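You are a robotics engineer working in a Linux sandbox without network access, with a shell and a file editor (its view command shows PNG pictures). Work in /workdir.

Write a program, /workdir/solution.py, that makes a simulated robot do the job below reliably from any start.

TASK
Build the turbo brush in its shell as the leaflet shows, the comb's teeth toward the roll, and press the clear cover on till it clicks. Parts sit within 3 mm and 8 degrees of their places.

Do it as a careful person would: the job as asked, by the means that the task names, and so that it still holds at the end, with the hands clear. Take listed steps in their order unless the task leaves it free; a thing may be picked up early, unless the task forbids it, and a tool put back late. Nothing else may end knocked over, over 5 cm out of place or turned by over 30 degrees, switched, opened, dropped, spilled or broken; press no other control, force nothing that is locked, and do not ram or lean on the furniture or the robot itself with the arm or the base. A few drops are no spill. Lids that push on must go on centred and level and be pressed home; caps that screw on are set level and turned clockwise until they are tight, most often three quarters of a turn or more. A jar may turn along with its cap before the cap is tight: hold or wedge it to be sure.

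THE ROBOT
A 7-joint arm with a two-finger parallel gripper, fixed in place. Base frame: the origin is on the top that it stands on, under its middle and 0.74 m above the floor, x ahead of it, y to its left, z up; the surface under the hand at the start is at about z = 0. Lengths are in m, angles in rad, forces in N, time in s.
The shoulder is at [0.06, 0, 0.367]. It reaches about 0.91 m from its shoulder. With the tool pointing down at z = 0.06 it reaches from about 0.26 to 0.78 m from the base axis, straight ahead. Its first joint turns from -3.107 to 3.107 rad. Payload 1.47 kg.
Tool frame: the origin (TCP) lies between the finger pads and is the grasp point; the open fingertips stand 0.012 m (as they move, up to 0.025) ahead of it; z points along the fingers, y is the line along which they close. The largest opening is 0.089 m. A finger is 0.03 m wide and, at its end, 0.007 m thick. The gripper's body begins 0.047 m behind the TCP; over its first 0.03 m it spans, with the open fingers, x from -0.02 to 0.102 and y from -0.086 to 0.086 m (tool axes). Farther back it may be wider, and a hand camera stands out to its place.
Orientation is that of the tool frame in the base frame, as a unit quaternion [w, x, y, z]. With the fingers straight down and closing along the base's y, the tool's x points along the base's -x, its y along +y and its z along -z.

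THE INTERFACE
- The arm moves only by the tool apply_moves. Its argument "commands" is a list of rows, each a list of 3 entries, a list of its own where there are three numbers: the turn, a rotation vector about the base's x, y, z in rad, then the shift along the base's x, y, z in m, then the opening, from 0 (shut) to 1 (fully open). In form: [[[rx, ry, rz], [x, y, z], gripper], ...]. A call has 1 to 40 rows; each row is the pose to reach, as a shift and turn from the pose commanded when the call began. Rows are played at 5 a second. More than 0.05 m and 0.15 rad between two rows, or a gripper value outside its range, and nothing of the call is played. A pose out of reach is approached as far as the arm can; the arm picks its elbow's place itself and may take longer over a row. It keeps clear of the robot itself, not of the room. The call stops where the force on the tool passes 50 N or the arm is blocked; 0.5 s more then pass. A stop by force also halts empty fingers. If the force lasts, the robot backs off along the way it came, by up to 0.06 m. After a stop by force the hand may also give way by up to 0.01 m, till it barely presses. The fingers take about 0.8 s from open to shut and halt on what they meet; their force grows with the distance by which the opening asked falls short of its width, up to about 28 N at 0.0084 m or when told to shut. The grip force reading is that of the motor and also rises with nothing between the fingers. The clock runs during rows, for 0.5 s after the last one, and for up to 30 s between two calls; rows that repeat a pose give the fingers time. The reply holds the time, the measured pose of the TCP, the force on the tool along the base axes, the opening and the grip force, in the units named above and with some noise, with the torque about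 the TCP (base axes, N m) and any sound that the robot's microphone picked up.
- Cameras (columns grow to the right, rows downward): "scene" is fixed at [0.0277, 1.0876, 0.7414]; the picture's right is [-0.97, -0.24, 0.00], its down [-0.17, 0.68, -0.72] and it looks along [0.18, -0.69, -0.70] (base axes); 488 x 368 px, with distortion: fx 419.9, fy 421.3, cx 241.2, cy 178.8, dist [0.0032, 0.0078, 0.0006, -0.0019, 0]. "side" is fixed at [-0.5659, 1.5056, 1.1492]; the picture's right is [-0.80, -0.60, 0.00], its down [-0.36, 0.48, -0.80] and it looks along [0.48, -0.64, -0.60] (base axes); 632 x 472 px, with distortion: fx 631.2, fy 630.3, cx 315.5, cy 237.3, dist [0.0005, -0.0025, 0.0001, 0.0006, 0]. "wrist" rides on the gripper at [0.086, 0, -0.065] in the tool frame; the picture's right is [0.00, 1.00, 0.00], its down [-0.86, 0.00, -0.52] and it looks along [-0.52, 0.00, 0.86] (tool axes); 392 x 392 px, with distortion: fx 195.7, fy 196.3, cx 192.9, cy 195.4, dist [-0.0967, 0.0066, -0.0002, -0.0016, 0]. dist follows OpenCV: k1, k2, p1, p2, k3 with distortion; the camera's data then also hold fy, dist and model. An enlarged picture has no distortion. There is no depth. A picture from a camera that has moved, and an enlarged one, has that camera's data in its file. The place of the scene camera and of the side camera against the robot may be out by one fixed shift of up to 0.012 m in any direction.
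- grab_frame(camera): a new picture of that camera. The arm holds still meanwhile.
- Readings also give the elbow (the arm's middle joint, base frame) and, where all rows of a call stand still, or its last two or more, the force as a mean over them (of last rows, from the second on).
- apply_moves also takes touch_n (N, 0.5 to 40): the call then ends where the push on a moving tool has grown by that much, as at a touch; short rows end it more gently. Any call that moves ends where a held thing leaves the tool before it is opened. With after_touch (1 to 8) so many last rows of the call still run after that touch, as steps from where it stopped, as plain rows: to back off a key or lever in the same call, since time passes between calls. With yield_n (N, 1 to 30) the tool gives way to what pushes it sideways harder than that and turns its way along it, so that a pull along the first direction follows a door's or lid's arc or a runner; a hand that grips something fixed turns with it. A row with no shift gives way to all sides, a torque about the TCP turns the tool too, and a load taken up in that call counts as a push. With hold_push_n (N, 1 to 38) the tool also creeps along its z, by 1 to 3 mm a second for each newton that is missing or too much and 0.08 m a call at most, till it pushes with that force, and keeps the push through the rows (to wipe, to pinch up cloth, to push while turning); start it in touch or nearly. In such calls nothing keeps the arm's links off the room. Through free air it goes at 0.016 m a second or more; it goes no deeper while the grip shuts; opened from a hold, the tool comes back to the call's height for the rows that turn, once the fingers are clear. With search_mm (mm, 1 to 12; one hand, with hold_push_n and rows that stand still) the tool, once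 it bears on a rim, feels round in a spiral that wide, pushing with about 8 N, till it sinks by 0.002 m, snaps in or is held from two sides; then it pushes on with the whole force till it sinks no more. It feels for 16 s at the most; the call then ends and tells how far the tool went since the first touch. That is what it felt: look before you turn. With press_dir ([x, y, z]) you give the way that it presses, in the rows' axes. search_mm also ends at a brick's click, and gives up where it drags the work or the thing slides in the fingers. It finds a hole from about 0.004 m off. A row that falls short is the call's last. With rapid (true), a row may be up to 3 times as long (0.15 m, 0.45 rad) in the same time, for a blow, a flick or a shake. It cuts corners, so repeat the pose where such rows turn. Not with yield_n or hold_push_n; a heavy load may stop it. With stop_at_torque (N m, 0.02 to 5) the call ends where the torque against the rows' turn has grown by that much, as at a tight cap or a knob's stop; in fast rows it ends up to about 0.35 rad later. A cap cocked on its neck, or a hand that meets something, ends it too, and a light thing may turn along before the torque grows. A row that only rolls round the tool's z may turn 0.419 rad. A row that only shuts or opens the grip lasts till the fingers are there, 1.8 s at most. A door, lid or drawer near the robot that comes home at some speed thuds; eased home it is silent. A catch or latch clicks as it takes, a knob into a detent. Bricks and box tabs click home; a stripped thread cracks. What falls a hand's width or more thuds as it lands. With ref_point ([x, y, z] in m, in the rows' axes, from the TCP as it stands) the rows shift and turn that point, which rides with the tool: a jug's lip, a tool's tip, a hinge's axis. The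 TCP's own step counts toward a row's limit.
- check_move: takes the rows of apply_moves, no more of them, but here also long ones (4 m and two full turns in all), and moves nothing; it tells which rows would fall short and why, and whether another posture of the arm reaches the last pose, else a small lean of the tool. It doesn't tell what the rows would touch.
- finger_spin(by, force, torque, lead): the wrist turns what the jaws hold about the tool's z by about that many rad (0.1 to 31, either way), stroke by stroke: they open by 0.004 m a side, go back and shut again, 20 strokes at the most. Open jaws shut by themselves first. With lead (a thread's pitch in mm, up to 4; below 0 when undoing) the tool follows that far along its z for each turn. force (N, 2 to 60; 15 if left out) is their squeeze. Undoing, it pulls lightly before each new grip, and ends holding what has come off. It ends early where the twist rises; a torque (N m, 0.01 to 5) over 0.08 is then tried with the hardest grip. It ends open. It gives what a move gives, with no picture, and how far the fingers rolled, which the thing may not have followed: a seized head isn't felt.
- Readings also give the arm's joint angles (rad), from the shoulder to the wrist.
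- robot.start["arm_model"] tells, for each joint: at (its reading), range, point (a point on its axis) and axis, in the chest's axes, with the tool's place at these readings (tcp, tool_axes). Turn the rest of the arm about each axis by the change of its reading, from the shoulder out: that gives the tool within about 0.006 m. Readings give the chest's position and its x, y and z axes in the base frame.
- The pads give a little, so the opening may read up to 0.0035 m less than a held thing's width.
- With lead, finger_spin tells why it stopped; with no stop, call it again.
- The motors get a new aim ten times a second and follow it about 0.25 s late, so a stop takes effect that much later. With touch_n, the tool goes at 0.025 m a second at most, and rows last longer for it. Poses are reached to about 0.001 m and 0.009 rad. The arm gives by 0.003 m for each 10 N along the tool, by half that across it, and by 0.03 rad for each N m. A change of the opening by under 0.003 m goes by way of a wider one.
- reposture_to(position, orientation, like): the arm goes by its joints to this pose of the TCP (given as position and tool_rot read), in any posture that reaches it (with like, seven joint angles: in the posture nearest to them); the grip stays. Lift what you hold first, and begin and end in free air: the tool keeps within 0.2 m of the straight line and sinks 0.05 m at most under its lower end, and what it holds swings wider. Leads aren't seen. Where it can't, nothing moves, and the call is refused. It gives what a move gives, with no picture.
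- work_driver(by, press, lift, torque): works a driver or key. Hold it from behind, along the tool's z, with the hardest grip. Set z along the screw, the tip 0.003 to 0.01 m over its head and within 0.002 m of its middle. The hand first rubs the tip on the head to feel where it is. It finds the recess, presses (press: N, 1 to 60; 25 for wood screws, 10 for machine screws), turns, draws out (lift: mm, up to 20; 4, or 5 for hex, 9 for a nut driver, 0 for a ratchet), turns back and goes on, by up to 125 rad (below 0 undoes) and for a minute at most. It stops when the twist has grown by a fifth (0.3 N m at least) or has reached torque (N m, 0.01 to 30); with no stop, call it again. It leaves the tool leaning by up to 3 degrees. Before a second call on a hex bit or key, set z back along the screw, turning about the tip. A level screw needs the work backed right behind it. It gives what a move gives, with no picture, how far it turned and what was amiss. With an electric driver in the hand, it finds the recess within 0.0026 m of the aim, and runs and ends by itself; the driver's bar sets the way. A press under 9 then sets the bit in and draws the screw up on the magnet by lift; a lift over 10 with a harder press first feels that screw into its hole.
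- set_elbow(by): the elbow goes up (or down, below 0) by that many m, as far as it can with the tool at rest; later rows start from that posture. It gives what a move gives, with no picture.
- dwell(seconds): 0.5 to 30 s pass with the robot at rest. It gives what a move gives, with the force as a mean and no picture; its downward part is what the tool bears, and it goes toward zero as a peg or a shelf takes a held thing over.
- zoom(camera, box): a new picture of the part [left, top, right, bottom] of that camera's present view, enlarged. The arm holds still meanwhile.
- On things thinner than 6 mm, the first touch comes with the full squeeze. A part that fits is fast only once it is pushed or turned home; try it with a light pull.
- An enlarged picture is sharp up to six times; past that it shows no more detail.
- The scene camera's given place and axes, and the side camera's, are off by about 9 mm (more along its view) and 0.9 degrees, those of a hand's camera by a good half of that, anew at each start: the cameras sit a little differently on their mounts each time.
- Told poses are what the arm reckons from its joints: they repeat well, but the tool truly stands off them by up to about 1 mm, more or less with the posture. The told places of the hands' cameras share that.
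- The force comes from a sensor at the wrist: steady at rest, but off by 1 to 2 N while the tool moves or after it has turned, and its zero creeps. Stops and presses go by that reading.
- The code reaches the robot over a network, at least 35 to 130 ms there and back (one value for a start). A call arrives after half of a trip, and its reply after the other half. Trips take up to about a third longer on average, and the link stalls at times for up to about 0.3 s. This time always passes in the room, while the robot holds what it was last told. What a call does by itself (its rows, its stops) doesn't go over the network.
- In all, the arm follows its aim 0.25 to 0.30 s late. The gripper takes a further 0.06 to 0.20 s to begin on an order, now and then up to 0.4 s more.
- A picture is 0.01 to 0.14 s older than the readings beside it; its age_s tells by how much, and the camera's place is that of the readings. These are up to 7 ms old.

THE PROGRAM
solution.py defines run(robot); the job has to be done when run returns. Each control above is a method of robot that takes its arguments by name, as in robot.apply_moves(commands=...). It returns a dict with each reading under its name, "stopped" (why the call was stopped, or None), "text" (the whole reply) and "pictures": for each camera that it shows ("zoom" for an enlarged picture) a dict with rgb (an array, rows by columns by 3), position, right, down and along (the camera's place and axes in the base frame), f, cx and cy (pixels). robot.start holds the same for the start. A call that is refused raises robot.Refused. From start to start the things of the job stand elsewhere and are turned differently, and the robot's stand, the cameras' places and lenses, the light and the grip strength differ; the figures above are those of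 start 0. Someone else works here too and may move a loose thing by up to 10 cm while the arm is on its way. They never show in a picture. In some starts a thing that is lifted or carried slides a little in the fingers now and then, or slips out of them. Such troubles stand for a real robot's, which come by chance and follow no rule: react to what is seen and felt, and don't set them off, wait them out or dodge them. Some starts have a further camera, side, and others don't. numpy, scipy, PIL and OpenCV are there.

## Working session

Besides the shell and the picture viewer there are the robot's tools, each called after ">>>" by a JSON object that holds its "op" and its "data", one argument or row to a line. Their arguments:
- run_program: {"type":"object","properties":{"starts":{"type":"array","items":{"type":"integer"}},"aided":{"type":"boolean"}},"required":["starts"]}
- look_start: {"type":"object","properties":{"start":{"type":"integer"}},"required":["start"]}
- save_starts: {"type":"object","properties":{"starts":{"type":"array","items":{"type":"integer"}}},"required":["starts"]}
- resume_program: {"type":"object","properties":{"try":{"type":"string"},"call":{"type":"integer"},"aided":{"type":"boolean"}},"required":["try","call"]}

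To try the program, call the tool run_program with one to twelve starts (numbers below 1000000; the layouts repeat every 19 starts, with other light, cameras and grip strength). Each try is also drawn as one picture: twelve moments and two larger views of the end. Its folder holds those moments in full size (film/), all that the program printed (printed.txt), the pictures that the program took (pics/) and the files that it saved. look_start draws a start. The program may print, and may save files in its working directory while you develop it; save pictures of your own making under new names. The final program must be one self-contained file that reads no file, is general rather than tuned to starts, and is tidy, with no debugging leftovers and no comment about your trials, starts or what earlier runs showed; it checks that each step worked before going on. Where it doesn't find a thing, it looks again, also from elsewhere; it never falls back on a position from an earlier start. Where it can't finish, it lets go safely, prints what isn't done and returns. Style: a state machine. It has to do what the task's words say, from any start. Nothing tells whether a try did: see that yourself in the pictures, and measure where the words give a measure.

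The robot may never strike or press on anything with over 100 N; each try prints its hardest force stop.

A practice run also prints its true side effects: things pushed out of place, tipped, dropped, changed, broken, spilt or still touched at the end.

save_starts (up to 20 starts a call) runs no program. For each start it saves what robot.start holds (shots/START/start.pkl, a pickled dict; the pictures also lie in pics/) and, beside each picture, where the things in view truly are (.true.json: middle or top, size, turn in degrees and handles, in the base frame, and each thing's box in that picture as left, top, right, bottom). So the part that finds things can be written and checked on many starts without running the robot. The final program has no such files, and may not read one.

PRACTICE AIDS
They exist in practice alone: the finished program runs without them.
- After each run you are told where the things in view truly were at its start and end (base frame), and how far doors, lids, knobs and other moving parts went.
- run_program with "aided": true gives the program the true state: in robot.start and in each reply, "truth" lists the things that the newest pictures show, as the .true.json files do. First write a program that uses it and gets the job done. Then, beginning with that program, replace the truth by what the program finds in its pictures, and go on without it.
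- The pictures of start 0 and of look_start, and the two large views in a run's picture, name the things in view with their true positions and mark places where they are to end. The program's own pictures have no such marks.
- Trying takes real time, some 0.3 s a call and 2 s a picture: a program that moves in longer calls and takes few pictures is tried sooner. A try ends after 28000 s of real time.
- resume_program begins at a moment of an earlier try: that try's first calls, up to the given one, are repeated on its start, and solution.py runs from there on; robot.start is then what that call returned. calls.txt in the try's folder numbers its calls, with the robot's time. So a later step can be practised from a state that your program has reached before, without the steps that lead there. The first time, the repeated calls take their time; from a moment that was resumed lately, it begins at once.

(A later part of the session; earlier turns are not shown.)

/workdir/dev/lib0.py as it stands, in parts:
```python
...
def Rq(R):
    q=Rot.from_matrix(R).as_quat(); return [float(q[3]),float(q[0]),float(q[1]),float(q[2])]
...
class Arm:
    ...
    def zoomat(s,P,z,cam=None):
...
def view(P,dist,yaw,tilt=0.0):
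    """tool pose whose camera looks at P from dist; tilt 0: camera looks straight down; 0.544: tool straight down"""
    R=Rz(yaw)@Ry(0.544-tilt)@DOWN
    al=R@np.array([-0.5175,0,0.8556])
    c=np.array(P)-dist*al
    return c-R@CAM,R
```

View /workdir/pics/m1.png

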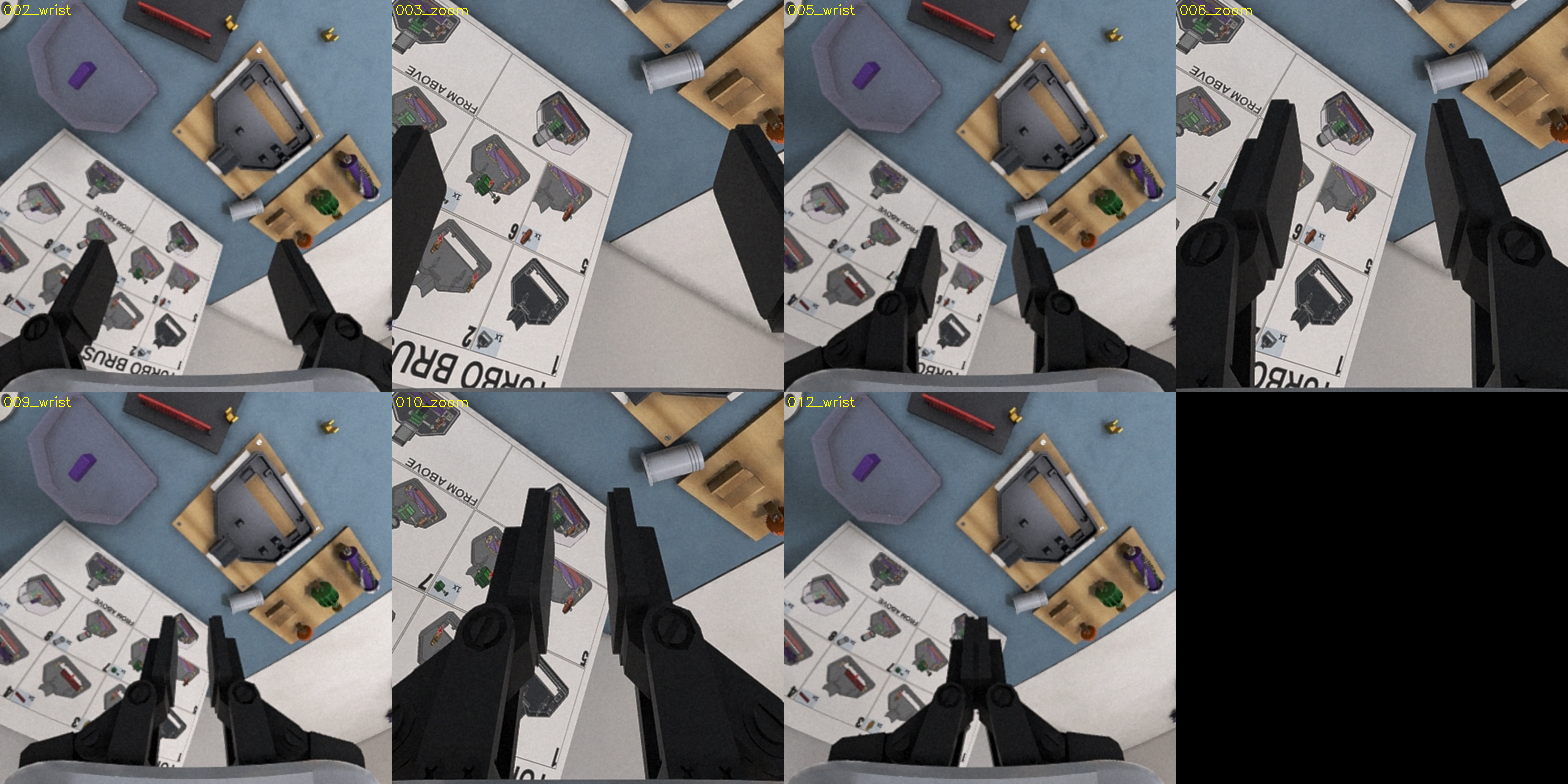

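View /workdir/pics/m2.png

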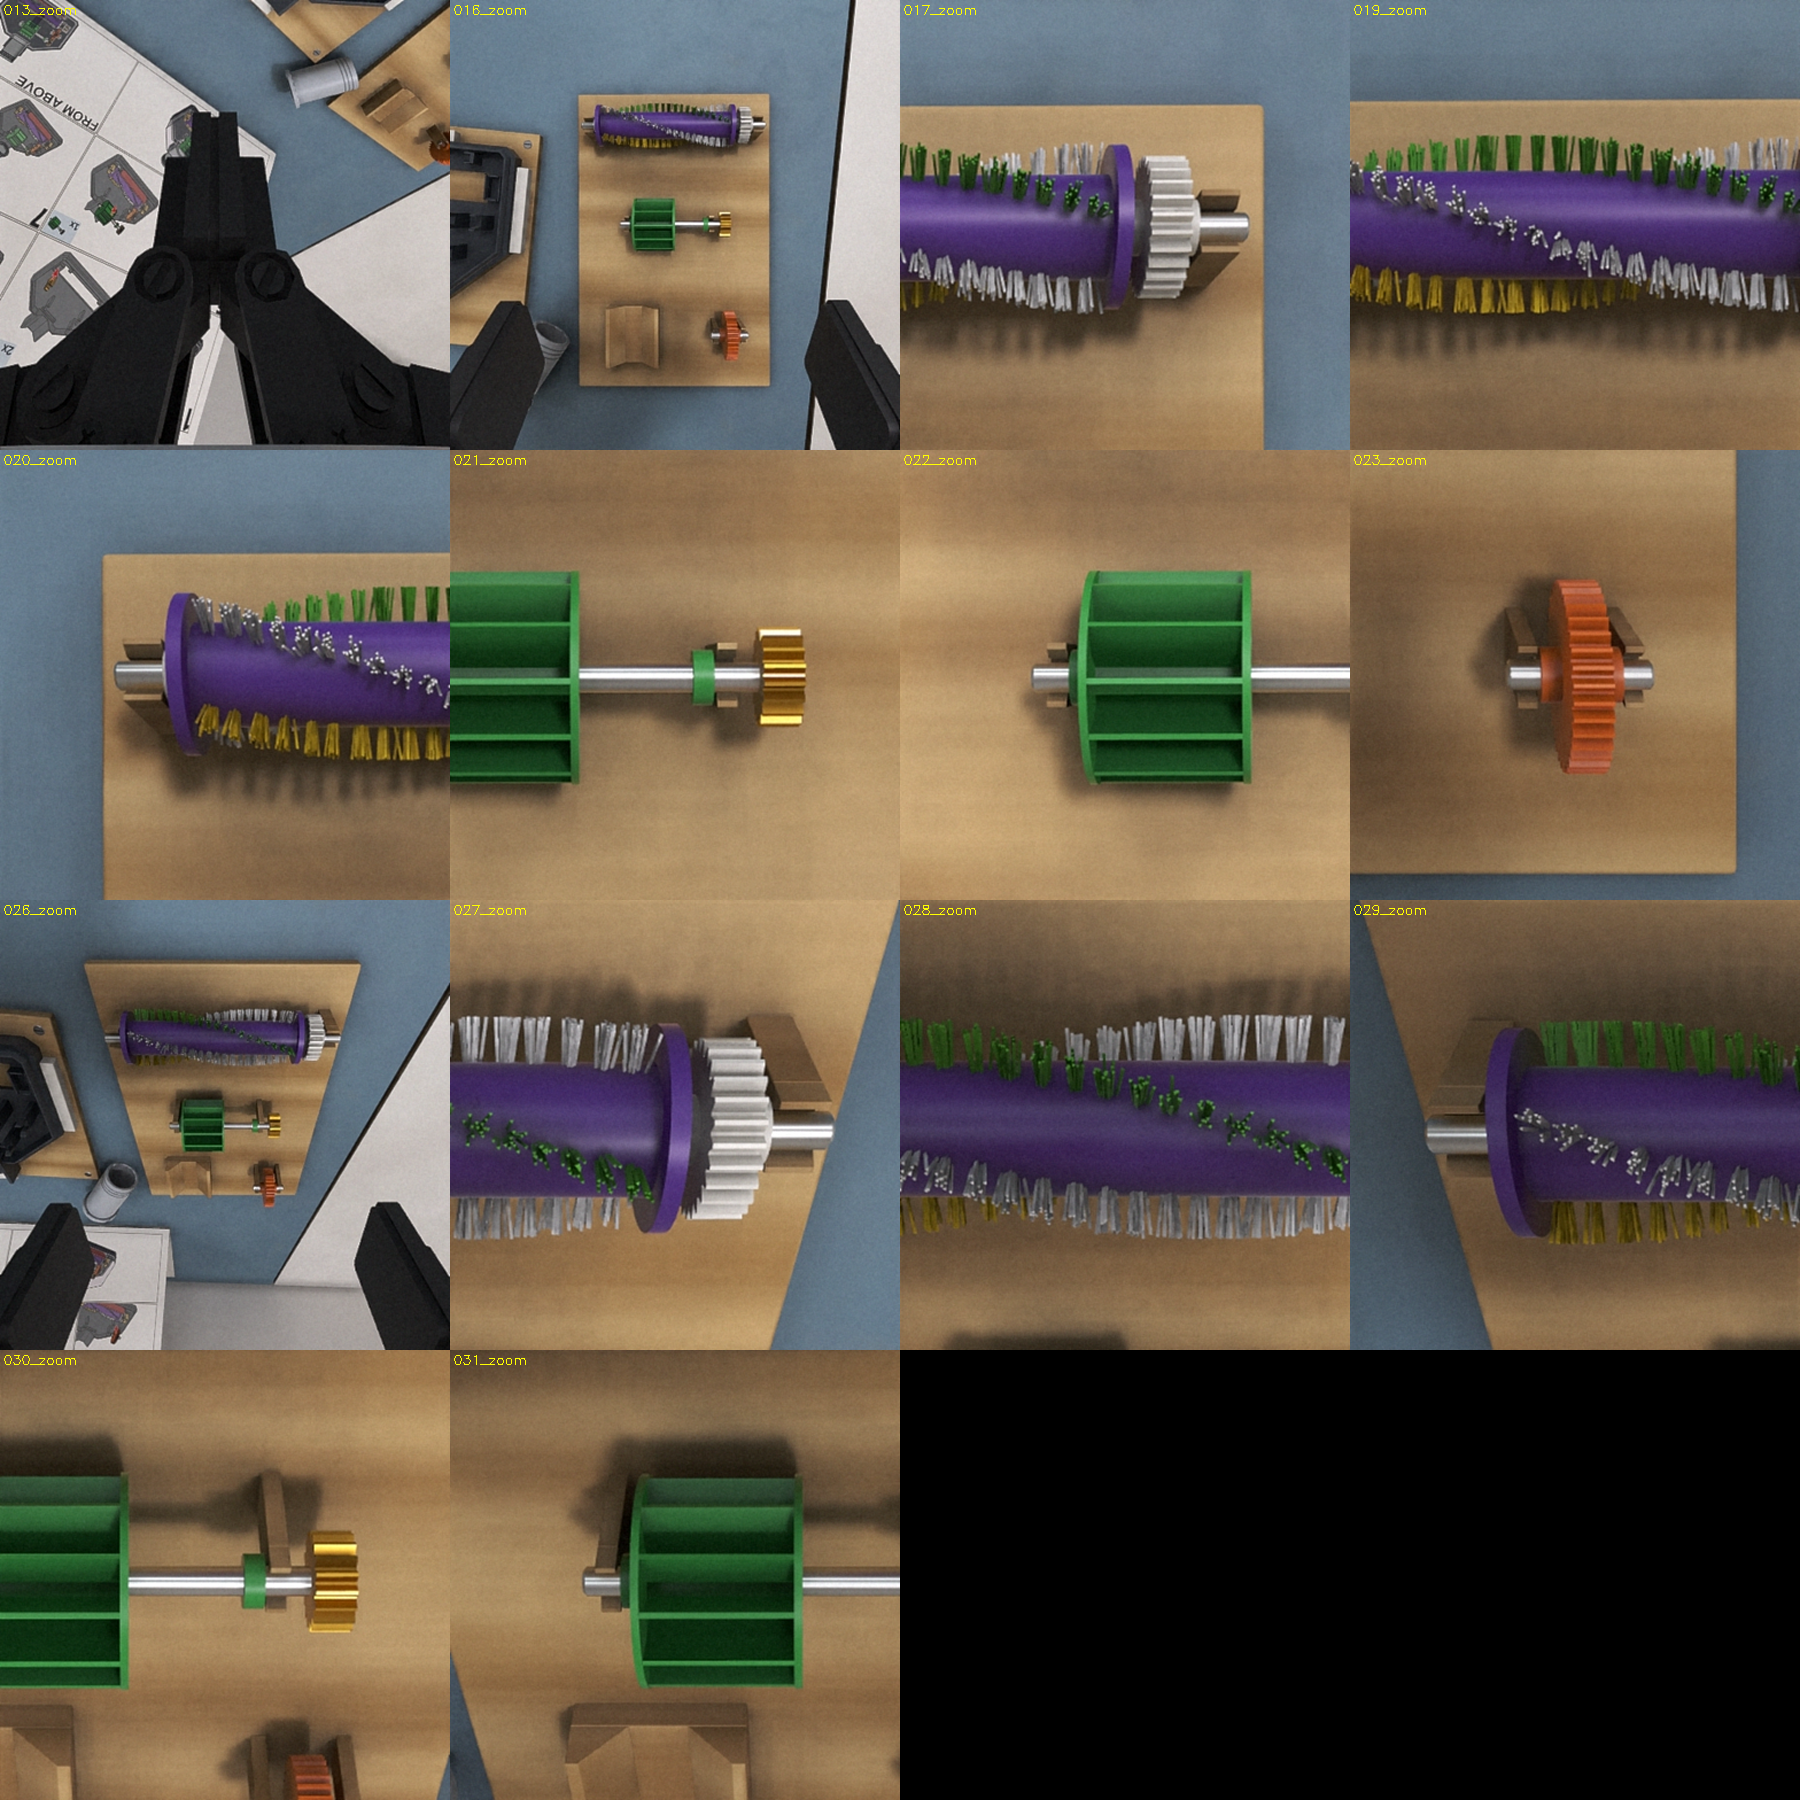

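View /workdir/pics/m3.png

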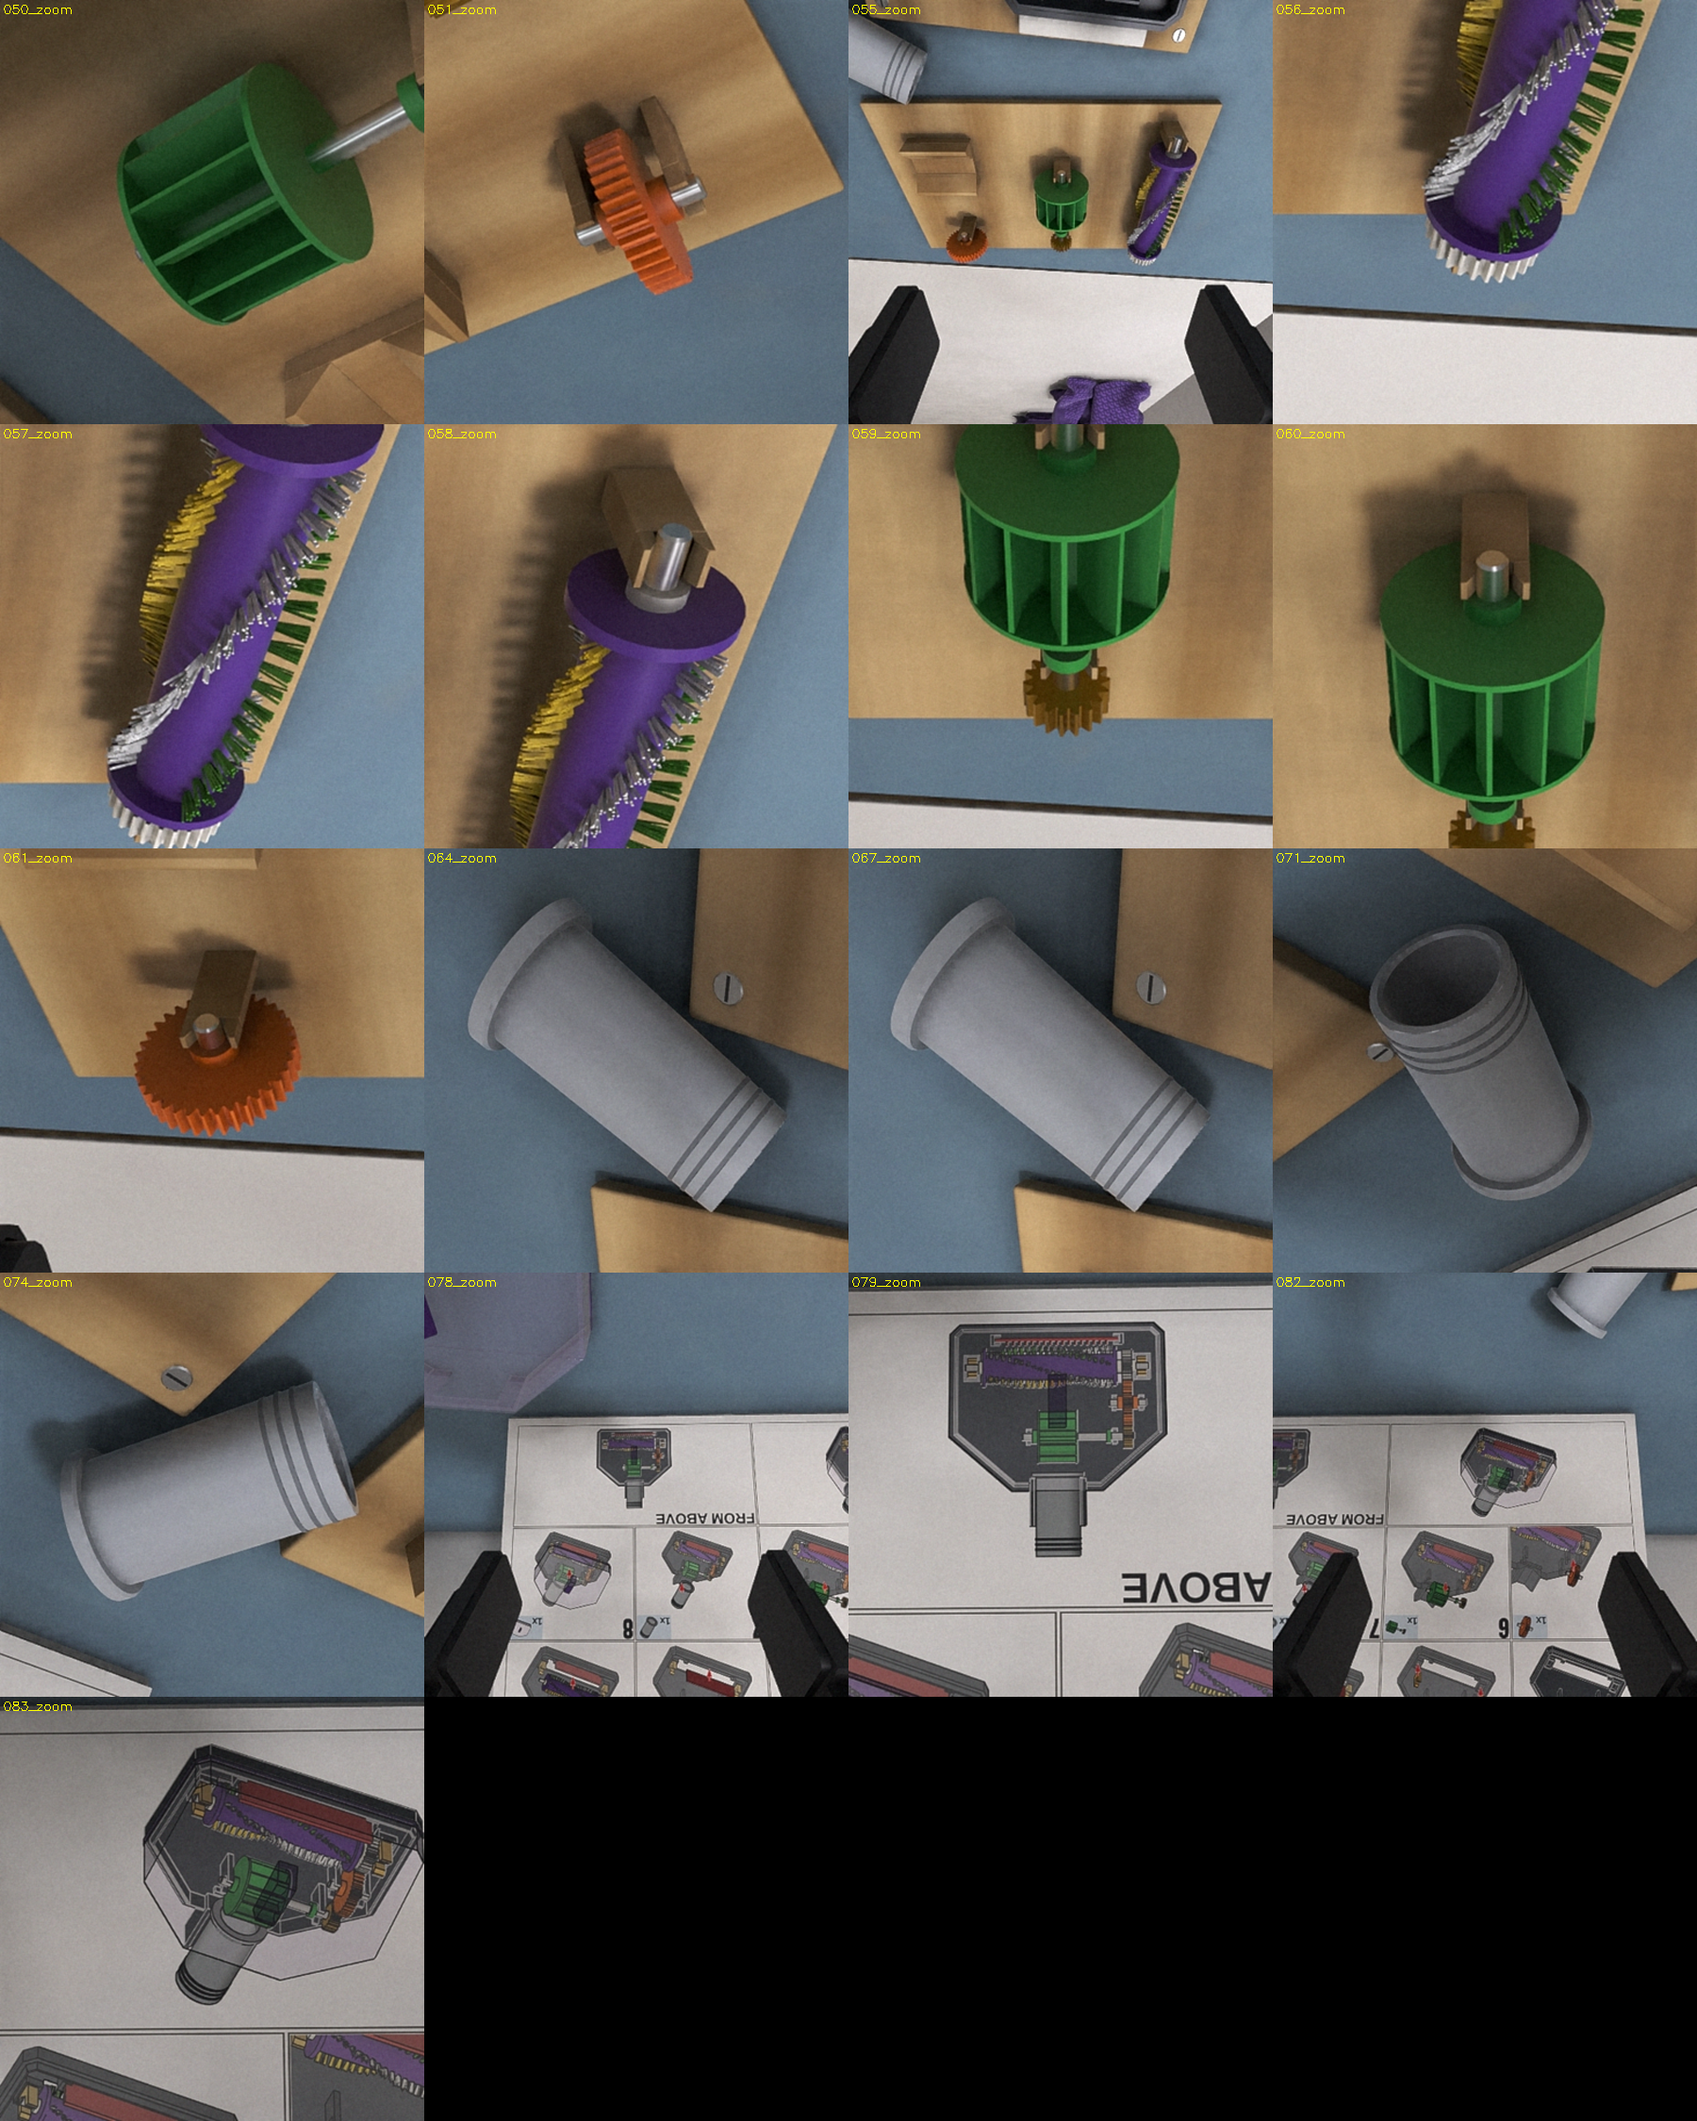

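```bash
cd /workdir; cat > dev/meas.py <<'EOF'
import cv2,json,glob,numpy as np
from scipy.spatial.transform import Rotation as Rot
from scipy.optimize import least_squares
def Rz(a): return Rot.from_rotvec([0,0,a]).as_matrix()
def load(run,i,corr=np.zeros(6)):
    d=glob.glob(f'runs/{run:03d}_*')[0]
    f=glob.glob(f'{d}/pics/{i:03d}_*.png')[0]
    j=json.load(open(f[:-4]+'.json'))
    R=np.array([j['right'],j['down'],j['along']]).T
    U,_,V=np.linalg.svd(R);R=U@V
    return dict(im=cv2.imread(f),R0=R,p0=np.array(j['position']),R=R@Rot.from_rotvec(corr[3:]).as_matrix(),p=np.array(j['position'])+R@corr[:3],f=j['f'],cx=j['cx'],cy=j['cy'],i=i)
def ids(run):
    d=glob.glob(f'runs/{run:03d}_*')[0]
    return [int(f.split('/')[-1][:3]) for f in sorted(glob.glob(d+'/pics/*zoom.png'))]
def proj(c,P,corr=None):
    R,p=c['R'],c['p']
    if corr is not None: R=c['R0']@Rot.from_rotvec(corr[3:]).as_matrix(); p=c['p0']+c['R0']@corr[:3]
    q=(np.atleast_2d(P)-p)@R
    return q[:,:2]/q[:,2:]*c['f']+[c['cx'],c['cy']]
def ray(c,uv):
    d=c['R']@[(uv[0]-c['cx'])/c['f'],(uv[1]-c['cy'])/c['f'],1]; return d/np.linalg.norm(d)
def onz(c,uv,z):
    d=ray(c,uv); return c['p']+d*(z-c['p'][2])/d[2]
def ortho(c,O,X,Y,w,h,s):
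    """picture of the plane through O spanned by X (right), Y (up); s px per mm"""
    u,v=np.meshgrid((np.arange(int(w*s))+.5)/s-w/2,h/2-(np.arange(int(h*s))+.5)/s)
    P=O+u[...,None]*1e-3*X+v[...,None]*1e-3*Y
    uv=proj(c,P.reshape(-1,3)).reshape(*u.shape,2).astype(np.float32)
    im=cv2.remap(c['im'],uv[...,0],uv[...,1],cv2.INTER_CUBIC)
    m=(uv.min(-1)>0)&(uv.max(-1)<391)
    return im,m
EOF
cat > dev/cal1.py <<'EOF'
import sys; sys.path.insert(0,'dev')
from meas import *
def cal(run,S,Y,maxid):
    scr=[np.array(S)+Rz(Y)@[x,y,-0.017] for x in (-0.087,0.087) for y in (-0.084,0.084)]
    obs=[]
    for i in ids(run):
        if i>maxid: break
        c=load(run,i)
        if c['f']<800: continue
        hsv=cv2.cvtColor(cv2.GaussianBlur(c['im'],(0,0),0.7),cv2.COLOR_BGR2HSV)
        b=cv2.GaussianBlur(c['im'].astype(np.float32),(0,0),0.7)
        wood=((b[...,2]-b[...,0])/(b.sum(-1)+1)>0.085).astype(np.uint8)
        cs,h=cv2.findContours(wood,cv2.RETR_CCOMP,cv2.CHAIN_APPROX_NONE)
        for k,ct in enumerate(cs):
            if h[0][k][3]<0 or len(ct)<30: continue
            e=cv2.fitEllipse(ct)
            if abs(cv2.contourArea(ct)/(np.pi*e[1][0]*e[1][1]/4)-1)>0.03: continue
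            P=onz(c,e[0],0.009)
            d=[np.linalg.norm((P-s)[:2]) for s in scr]
            if min(d)<0.025 and max(e[1])<60: obs.append((c,int(np.argmin(d)),np.array(e[0]),e[1]))
    def res(x): return np.concatenate([(proj(c,x[6+3*k:9+3*k],x[:6])[0]-uv)*0.25e3/c['f'] for c,k,uv,_ in obs])
    r=least_squares(res,np.r_[np.zeros(6),np.ravel(scr)],x_scale=1e-3)
    print(len(obs),'corr',np.round(r.x[:6]*1e3,2),'rms mm',np.sqrt(np.mean(r.fun**2)))
    P=r.x[6:].reshape(4,3); print(np.round((P-[S[0],S[1],0])@Rz(Y)*1e3,2))
    for (c,k,uv,e),rr in zip(obs,r.fun.reshape(-1,2)): print(c['i'],k,np.round(rr,2),np.round(max(e)/c['f']*(P[k]-c['p'])@c['R'][:,2]*1e3,2))
    return r.x
np.save('dev/c6.npy',cal(6,[0.505,0.108,0.026],0,99))
np.save('dev/c7.npy',cal(7,[0.462,0.097,0.026],np.radians(-135),37))
EOF
python3 dev/cal1.py
```

```text
18 corr [ -2.24  -1.82 -14.61  -0.46  -0.25  -4.27] rms mm 0.08289406381216095
[[-95.08 -93.05   9.49]
 [-96.13  90.18   9.27]
 [ 94.29 -92.14   9.41]
 [ 93.42  91.08   9.13]]
3 0 [0.12 0.09] 7.81
5 1 [-0.02  0.07] 7.55
9 2 [ 0.09 -0.04] 7.52
11 3 [ 0.05 -0.19] 7.54
15 0 [-0.12 -0.02] 8.44
17 1 [-0.06  0.  ] 8.13
23 3 [0.03 0.19] 7.03
28 1 [ 0.05 -0.04] 8.3
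35 3 [0.   0.04] 8.29
40 1 [-0.17  0.15] 7.23
44 2 [0.07 0.01] 8.52
46 3 [-0.07 -0.01] 8.13
50 0 [0.02 0.03] 8.28
51 1 [ 0.08 -0.1 ] 7.08
52 1 [0.05 0.01] 7.02
56 2 [-0.02  0.01] 8.03
57 3 [-0.05 -0.07] 7.04
58 3 [-0.01 -0.14] 6.99
18 corr [  0.85  -1.55 -12.64  -7.66  -3.64   3.33] rms mm 0.08999790243511514
[[-95.49 -94.15   8.43]
 [-95.74  91.36   7.98]
 [ 96.31 -93.99   8.6 ]
 [ 96.15  91.47   8.31]]
4 0 [-0.13  0.17] 7.92
5 1 [ 0.02 -0.1 ] 7.94
6 2 [ 0.07 -0.04] 7.86
7 3 [ 0.04 -0.04] 7.87
11 0 [0.08 0.02] 8.35
12 1 [0.11 0.12] 7.38
13 2 [0.11 0.01] 8.71
14 3 [0.06 0.03] 8.17
19 0 [-0.09 -0.04] 8.75
20 1 [-0.05 -0.07] 8.18
21 2 [0.04 0.1 ] 8.21
22 3 [0.03 0.  ] 7.66
26 0 [0.02 0.05] 8.3
27 1 [-0.    0.12] 8.73
29 3 [-0.06  0.12] 8.58
35 1 [-0.21 -0.17] 8.51
36 2 [ 0.05 -0.13] 8.28
37 3 [-0.04 -0.12] 8.73
```

```bash
cd /workdir; cat > dev/kin0.py <<'EOF'
class Kin:
    def __init__(s,start):
        m=start['arm_model']; C=np.array(start['chest position'],float)
        s.at=np.array(m['at']); s.lo,s.hi=np.array(m['range']).T
        s.pt=np.array(m['point'])+C; s.ax=np.array(m['axis']); s.ax/=np.linalg.norm(s.ax,axis=1)[:,None]
        s.p0=np.array(m['tcp'])+C; s.R0=np.array(m['tool_axes']).T
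    def fk(s,q):
        R=np.eye(3);t=np.zeros(3);P=[];A=[]
        Rs=Rot.from_rotvec(s.ax*(q-s.at)[:,None]).as_matrix()
        for i in range(7):
            P.append(R@s.pt[i]+t);A.append(R@s.ax[i])
            t=t+R@(s.pt[i]-Rs[i]@s.pt[i]);R=R@Rs[i]
        return R@s.p0+t,R@s.R0,np.array(P),np.array(A)
    def ik(s,p,R,q=None):
        az=np.arctan2(p[1],p[0]-0.06)
        if q is None:
            yaw=np.arctan2(-R[0,1],R[1,1])
            q=np.array([az,0.2,0,2.0,0,1.0,(az-yaw)%(2*np.pi)-np.pi])
        q=q.copy()
        for it in range(60):
            pp,RR,P,A=s.fk(q)
            e=np.r_[p-pp,0.3*Rot.from_matrix(R@RR.T).as_rotvec(),-0.01*q[2]]
            J=np.vstack([np.cross(A,pp-P).T,0.3*A.T,[0,0,0.01,0,0,0,0]])
            dq=np.linalg.solve(J.T@J+1e-5*np.eye(7),J.T@e); dq*=min(1,0.4/np.abs(dq).max())
            q+=dq; q[6]=(q[6]+np.pi)%(2*np.pi)-np.pi; q=np.clip(q,s.lo+0.02,s.hi-0.02)
            if np.abs(dq).max()<1e-4: break
        return q,np.linalg.norm(e[:6])
def jump(a,k,p,R):
    q,e=k.ik(p,R); t=time.time(); t0=a.last['time']
    try:
        a.last=a.r.reposture_to(position=list(map(float,p)),orientation=Rq(R),like=list(map(float,q)))
    except a.r.Refused as x:
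        print('REFUSED',x,q,e); return False
    print('jump',np.round(p,3),'ik',np.round(q,2),round(e,4),'got',np.round(a.last['joint angles'],2),'err',np.round(a.p-p,4),round(Rot.from_matrix(R@a.R.T).magnitude(),3),'model',np.round(k.fk(np.array(a.last['joint angles']))[0]-a.p,4),'T',round(a.last['time']-t0,1),round(time.time()-t,1),a.last['stopped'])
    return True
EOF
cat > dev/e1.py <<'EOF'
def run(robot):
    a=Arm(robot);k=Kin(robot.start)
    T={}
    for t in robot.start['truth']: T.setdefault(t['name'],[]).append(t)
    S=np.array(T['turbo brush shell'][0]['centre']); Y=np.radians(-135)
    scr=[S+Rz(Y)@[x,y,-0.017] for x in (-0.09,0.09) for y in (-0.087,0.087)]
    for off,d,yaw,tilt in (((0,0),0.38,0,0.3),((0.1,0.05),0.25,0.6,0.3),((-0.06,-0.05),0.25,0.6,0.3),((0,0),0.2,-1.5,0.3),((0,0),0.36,-3.,0.5),((0,0.06),0.22,2.,0.3),((-0.05,0.0),0.22,3.,0.5)):
        p,R=view(S+[*off,0],d,yaw,tilt)
        if not jump(a,k,p,R): continue
        print(a.last['text'][:100])
        for s in scr: a.zoomat(s,6)
EOF
cat dev/lib0.py dev/kin0.py dev/e1.py > solution.py
```

```text
(no output)
```

>>> {"op": "run_program", "data": {
  "starts": [10],
  "aided": true
}}

```text
start 10: the program ran to its end; ended at 28 s after 35 calls; force stops 0; side effects: none; picture: runs/009_start10/film.png
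truly, at the start (base frame, m): red comb middle [0.306, -0.026, 0.024], turned -114.0 degrees; bearing block middle [0.308, 0.201, 0.013], turned -43.0 degrees; bearing block middle [0.307, 0.048, 0.022], turned -48.0 degrees; small brush roll middle [0.538, 0.328, 0.034], turned -129.0 degrees; green turbine middle [0.601, 0.279, 0.034], turned -129.0 degrees; orange gear middle [0.698, 0.256, 0.034], turned -129.0 degrees; hose neck middle [0.615, 0.106, 0.019], turned -165.0 degrees; clear turbo brush cover middle [0.37, -0.162, 0.029], turned -140.0 degrees; turbo brush shell middle [0.462, 0.097, 0.026], turned -135.0 degrees; turbo brush leaflet middle [0.662, -0.149, 0.133], turned -134.0 degrees; comb board middle [0.278, -0.014, 0.011], turned -114.0 degrees; axle board middle [0.611, 0.269, 0.019], turned -129.0 degrees
truly, at the end (base frame, m): red comb middle [0.306, -0.026, 0.024], turned -114.0 degrees; bearing block middle [0.308, 0.201, 0.013], turned -43.0 degrees; bearing block middle [0.307, 0.048, 0.022], turned -48.0 degrees; small brush roll middle [0.538, 0.328, 0.034], turned -129.0 degrees; green turbine middle [0.601, 0.279, 0.034], turned -129.0 degrees; orange gear middle [0.698, 0.256, 0.034], turned -129.0 degrees; hose neck middle [0.615, 0.106, 0.019], turned -165.0 degrees; clear turbo brush cover middle [0.37, -0.162, 0.029], turned -140.0 degrees; turbo brush shell middle [0.462, 0.097, 0.026], turned -135.0 degrees; comb board middle [0.278, -0.014, 0.011], turned -114.0 degrees; axle board middle [0.611, 0.269, 0.019], turned -129.0 degrees; turbo brush leaflet middle [0.662, -0.149, 0.133], turned -134.0 degrees
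jump [0.417 0.097 0.305] ik [ 0.23 -0.12 -0.    2.2   0.06  1.29 -2.93] 0.0 got [ 0.25 -0.12 -0.02  2.2   0.06  1.29 -2.93] err [ 0.      0.0005 -0.0006] 0.001 model [-0.0001  0.0005 -0.0003] T 2.1 1.3 None
time: 2.1
position: [0.4175, 0.0975, 0.3046]
tool_rot: [-0.121, 0.0, 0.993, 0.0]
force: [-0.4, 0.0, 
jump [0.557 0.144 0.181] ik [ 0.31  0.5   0.    1.76 -0.08  1.11  2.89] 0.0 got [ 0.33  0.5  -0.02  1.76 -0.07  1.11  2.88] err [-0.0002  0.0005  0.0006] 0.003 model [-0.0003  0.0001 -0.0003] T 7.6 3.8 None
time: 9.7
position: [0.5568, 0.144, 0.1816]
tool_rot: [-0.115, -0.294, 0.948, -0.036]
force: [3.6, -
jump [0.397 0.044 0.181] ik [ 0.18 -0.01  0.    2.49 -0.13  0.89  2.81] 0.0 got [ 0.27 -0.02 -0.09  2.5  -0.13  0.89  2.81] err [-0.0002 -0.0002  0.0001] 0.003 model [-0.      0.      0.0002] T 2.0 1.0 None
time: 11.7
position: [0.3968, 0.0433, 0.1811]
tool_rot: [-0.115, -0.294, 0.948, -0.036]
force: [3.1,
jump [0.463 0.088 0.133] ik [ 0.15  0.19  0.    2.46  0.5   0.53 -1.93] 0.0 got [ 0.13  0.19  0.02  2.46  0.5   0.53 -1.93] err [-0.0003 -0.0003 -0.0003] 0.003 model [ 0.0001 -0.0003 -0.0001] T 6.4 3.2 None
time: 18.1
position: [0.4623, 0.0881, 0.1329]
tool_rot: [-0.09, 0.677, 0.725, 0.083]
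force: [5.6, -1
jump [0.551 0.11  0.273] ik [ 0.22  0.13 -0.    2.05 -0.    0.91  0.08] 0.0 got [ 0.27  0.13 -0.05  2.05  0.    0.92  0.08] err [ 0.0005 -0.0002  0.0006] 0.004 model [-0.      0.0006  0.0007] T 3.3 1.6 None
time: 21.4
position: [0.5511, 0.1094, 0.2738]
tool_rot: [-0.001, 0.997, 0.069, 0.022]
force: [9.3, -
jump [0.461 0.159 0.152] ik [ 0.46  0.2  -0.    2.37 -0.43  0.63  1.95] 0.0 got [ 0.51  0.2  -0.05  2.37 -0.41  0.62  1.94] err [0.0001 0.0001 0.0001] 0.003 model [0.0001 0.0003 0.    ] T 3.2 1.6 None
time: 24.6
position: [0.461, 0.1596, 0.1524]
tool_rot: [0.066, 0.836, -0.535, 0.103]
force: [7.3, -1
jump [0.434 0.094 0.15 ] ik [ 0.25  0.05 -0.    2.59 -0.04  0.46  0.42] 0.0 got [ 0.22  0.05  0.02  2.59 -0.04  0.46  0.43] err [0.     0.0002 0.0005] 0.002 model [ 0.0002 -0.0002  0.0001] T 2.8 1.2 None
time: 27.4
position: [0.4342, 0.094, 0.1508]
tool_rot: [0.002, 0.997, -0.071, 0.023]
force: [9.4, -2
```

```bash
cd /workdir; grep -A3 "^force" runs/009_start10/printed.txt | head -0; python3 - <<'EOF'
s=open('dev/cal1.py').read()
s=s[:s.index("np.save")]
s=s.replace("for i in ids(run):\n        if i>maxid: break\n        c=load(run,i)","for rn,i in [(rn,i) for rn,mx in run for i in ids(rn) if i<=mx]:\n        c=load(rn,i)").replace("max(e[1])<60","max(e[1])<90")
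s+="np.save('dev/c7.npy',cal([(9,99)],[0.462,0.097,0.026],np.radians(-135),37))\nnp.save('dev/c7.npy',cal([(7,37),(9,99)],[0.462,0.097,0.026],np.radians(-135),37))"
open('dev/cal2.py','w').write(s)
EOF
python3 dev/cal2.py
```

```text
25 corr [ 0.64 -0.85  2.42 -7.82 -3.67  5.4 ] rms mm 0.09489252161387474
[[-89.77 -87.81  11.37]
 [-89.68  85.97  10.97]
 [ 89.93 -88.04  11.31]
 [ 90.19  85.83  10.97]]
2 0 [-0.02 -0.02] 8.18
3 1 [ 0.07 -0.02] 7.43
4 2 [0.05 0.01] 8.15
5 3 [0.05 0.09] 7.53
8 0 [-0.07  0.13] 8.36
9 1 [-0.    0.06] 7.79
10 2 [-0.07  0.04] 10.38
11 3 [-0.06  0.03] 9.57
14 1 [-0.14  0.13] 7.44
15 2 [0.01 0.05] 8.08
16 3 [-0.16  0.07] 7.78
19 0 [-0.03 -0.03] 9.06
20 1 [-0.01 -0.04] 8.13
21 2 [-0.12 -0.09] 8.36
22 3 [ 0.02 -0.08] 7.73
24 0 [ 0.14 -0.04] 8.27
25 1 [ 0.12 -0.1 ] 8.11
27 3 [ 0.02 -0.26] 8.12
30 0 [ 0.13 -0.01] 7.71
31 1 [ 0.11 -0.04] 8.91
32 2 [ 0.07 -0.13] 8.43
33 3 [0.29 0.03] 9.84
35 0 [-0.08  0.04] 8.77
36 1 [-0.05  0.07] 10.94
38 3 [-0.15  0.03] 9.07
43 corr [ 0.77 -1.24  3.66 -7.66 -3.91  5.37] rms mm 0.1372697206204839
[[-89.69 -87.9   10.  ]
 [-89.54  85.84   9.7 ]
 [ 90.03 -88.13   9.91]
 [ 90.2   85.66   9.84]]
4 0 [0.02 0.11] 7.88
5 1 [ 0.08 -0.07] 7.89
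6 2 [ 0.11 -0.11] 7.82
7 3 [ 0.02 -0.08] 7.82
11 0 [0.09 0.15] 8.31
12 1 [0.15 0.29] 7.24
13 2 [0.21 0.14] 8.88
14 3 [0.07 0.22] 8.13
19 0 [ 0.11 -0.06] 8.86
20 1 [ 0.07 -0.03] 8.14
21 2 [0.17 0.06] 8.17
22 3 [0.15 0.03] 7.54
26 0 [0.05 0.01] 8.25
27 1 [ 0.21 -0.01] 8.83
29 3 [ 0.15 -0.03] 8.54
35 1 [-0.31 -0.11] 8.48
36 2 [ 0.  -0.3] 8.23
37 3 [-0.05 -0.26] 8.84
2 0 [-0.04 -0.06] 8.2
3 1 [ 0.05 -0.06] 7.45
4 2 [ 0.01 -0.04] 8.18
5 3 [0.07 0.08] 7.55
8 0 [-0.07  0.07] 8.4
9 1 [ 0.01 -0.03] 7.82
10 2 [-0.11  0.02] 10.45
11 3 [-0.01 -0.04] 9.61
14 1 [-0.12  0.1 ] 7.47
15 2 [ 0.   -0.03] 8.12
16 3 [-0.12  0.12] 7.81
19 0 [-0.32  0.06] 9.13
20 1 [-0.28  0.02] 8.18
21 2 [-0.29 -0.08] 8.41
22 3 [-0.18 -0.01] 7.76
24 0 [ 0.1  -0.11] 8.3
25 1 [ 0.06 -0.11] 8.14
27 3 [-0.05 -0.25] 8.14
30 0 [0.17 0.05] 7.75
31 1 [0.24 0.12] 8.96
32 2 [ 0.07 -0.05] 8.48
33 3 [0.33 0.23] 9.9
35 0 [-0.13 -0.1 ] 8.82
36 1 [-0.15  0.01] 11.02
38 3 [-0.24 -0.03] 9.12
```

```bash
cd /workdir; cat > dev/cal3.py <<'EOF'
import sys; sys.path.insert(0,'dev')
from meas import *
s=open('dev/cal1.py').read()
s=s[:s.index("    def res(x)")]+"    return obs\n"
exec(s)
S=np.array([0.505,0.108,0.026]);obs=cal(6,S,0,99)
L=np.array([[-.09,-.088,0.0096],[-.09,.086,0.0096],[.09,-.088,0.0096],[.09,.086,0.0096]])
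def res(x): 
    P=L@Rot.from_rotvec(x[9:12]).as_matrix().T+x[6:9]
    return np.concatenate([(proj(c,P[k],x[:6])[0]-uv)*0.25e3/c['f'] for c,k,uv,_ in obs])
r=least_squares(res,np.r_[np.zeros(6),0.505,0.108,0,0,0,0],x_scale=1e-3)
print(np.round(r.x*1e3,2),np.sqrt(np.mean(r.fun**2)))
np.save('dev/c6.npy',r.x)
x=r.x;O=x[6:9];R=Rot.from_rotvec(x[9:12]).as_matrix()
def grid(im,cx,cy,w,h,s,step=10):
    for g in range(-400,401,step):
        u=int(round((g-cx+w/2)*s-.5)); v=int(round((cy+h/2-g)*s-.5))
        if 0<=u<im.shape[1]:
            im[::4,u]=(0,255,255); cv2.putText(im,str(g),(u+2,12),0,0.4,(0,255,0),1)
        if 0<=v<im.shape[0]:
            im[v,::4]=(0,255,255); cv2.putText(im,str(g),(2,v-2),0,0.4,(0,255,0),1)
    return im
acc=0;W=0
for i in range(4,13):
    c=load(6,i,x[:6]); im,m=ortho(c,O+R@[0,0,0.022],R[:,0],R[:,1],210,210,7)
    acc=acc+im*m[...,None].astype(float);W=W+m[...,None]
im=(255*(acc/np.maximum(W,1)/255)**0.55).astype(np.uint8)
print('cam',(c['p']-O)@R)
cv2.imwrite('pics/m1.png',grid(im,0,0,210,210,7))
EOF
python3 dev/cal3.py
```

```text
[-2.1700e+00 -1.7100e+00 -1.3600e+00 -5.1000e-01 -1.2000e-01 -4.8400e+00
  5.0414e+02  1.0807e+02  3.0000e-01 -1.2300e+00  6.5000e-01  5.5600e+00] 0.09961897125670699Traceback (most recent call last):
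  File "/workdir/dev/cal3.py", line 25, in <module>
    c=load(6,i,x[:6]); im,m=ortho(c,O+R@[0,0,0.022],R[:,0],R[:,1],210,210,7)
  File "/workdir/dev/meas.py", line 7, in load
    f=glob.glob(f'{d}/pics/{i:03d}_*.png')[0]
      ~~~~~~~~~~~~~~~~~~~~~~~~~~~~~~~~~~~~^^^
IndexError: list index out of range
```

View /workdir/pics/m1.png

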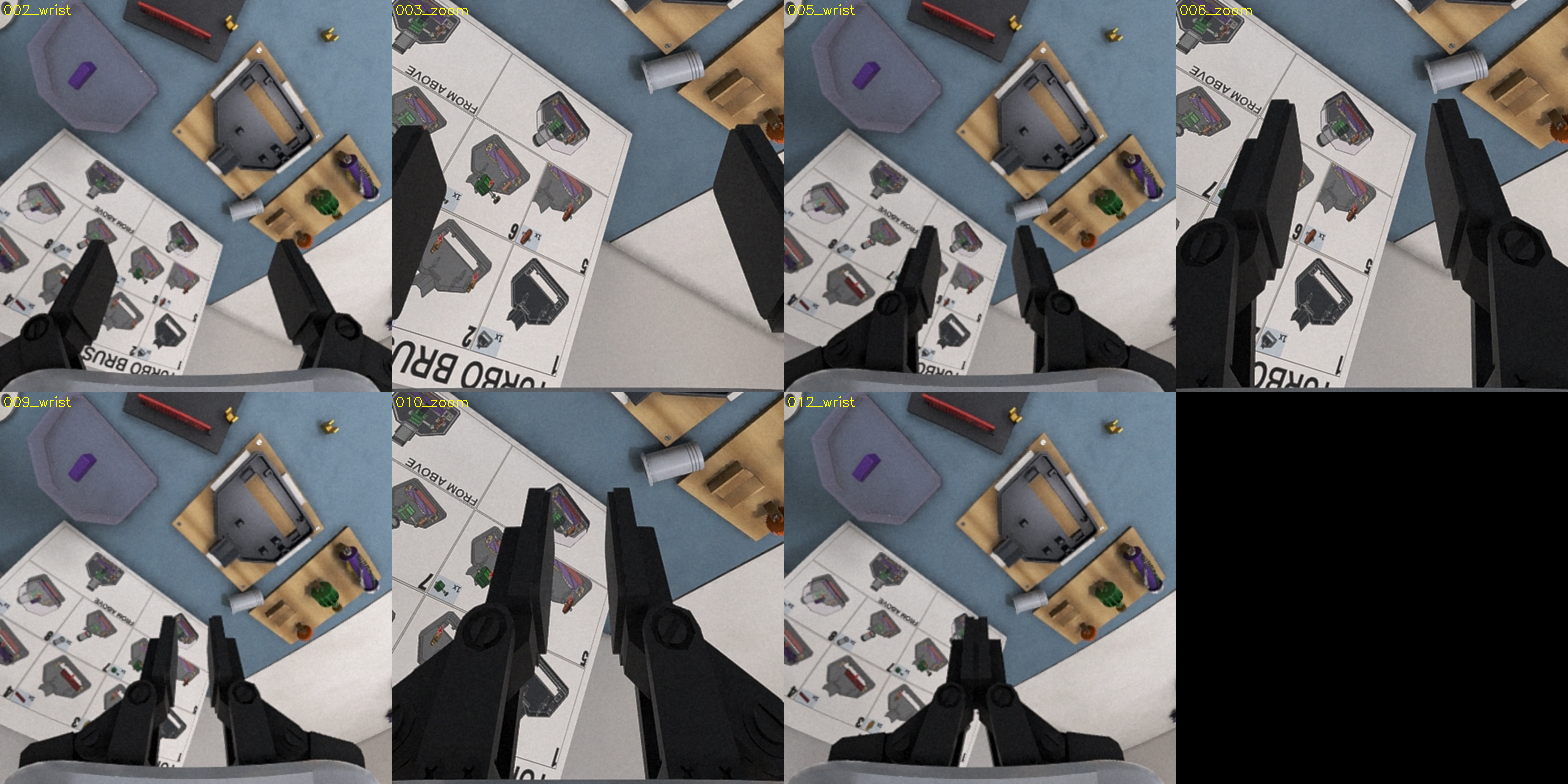

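```bash
cd /workdir; python3 -c "
import sys; sys.path.insert(0,'dev')
from meas import *
print(ids(6))"; sed -i 's/for i in range(4,13):/for i in ids(6)[1:10]:/' dev/cal3.py; python3 dev/cal3.py
```

```text
[2, 3, 4, 5, 6, 7, 8, 9, 10, 11, 14, 15, 16, 17, 18, 19, 20, 21, 22, 23, 25, 26, 27, 28, 29, 30, 32, 33, 34, 35, 37, 38, 39, 40, 41, 42, 43, 44, 45, 46, 49, 50, 51, 52, 53, 54, 55, 56, 57, 58]
[-2.1700e+00 -1.7100e+00 -1.3600e+00 -5.1000e-01 -1.2000e-01 -4.8400e+00
  5.0414e+02  1.0807e+02  3.0000e-01 -1.2300e+00  6.5000e-01  5.5600e+00] 0.09961897125670699
cam [-0.00205049 -0.00265651  0.27145626]
```

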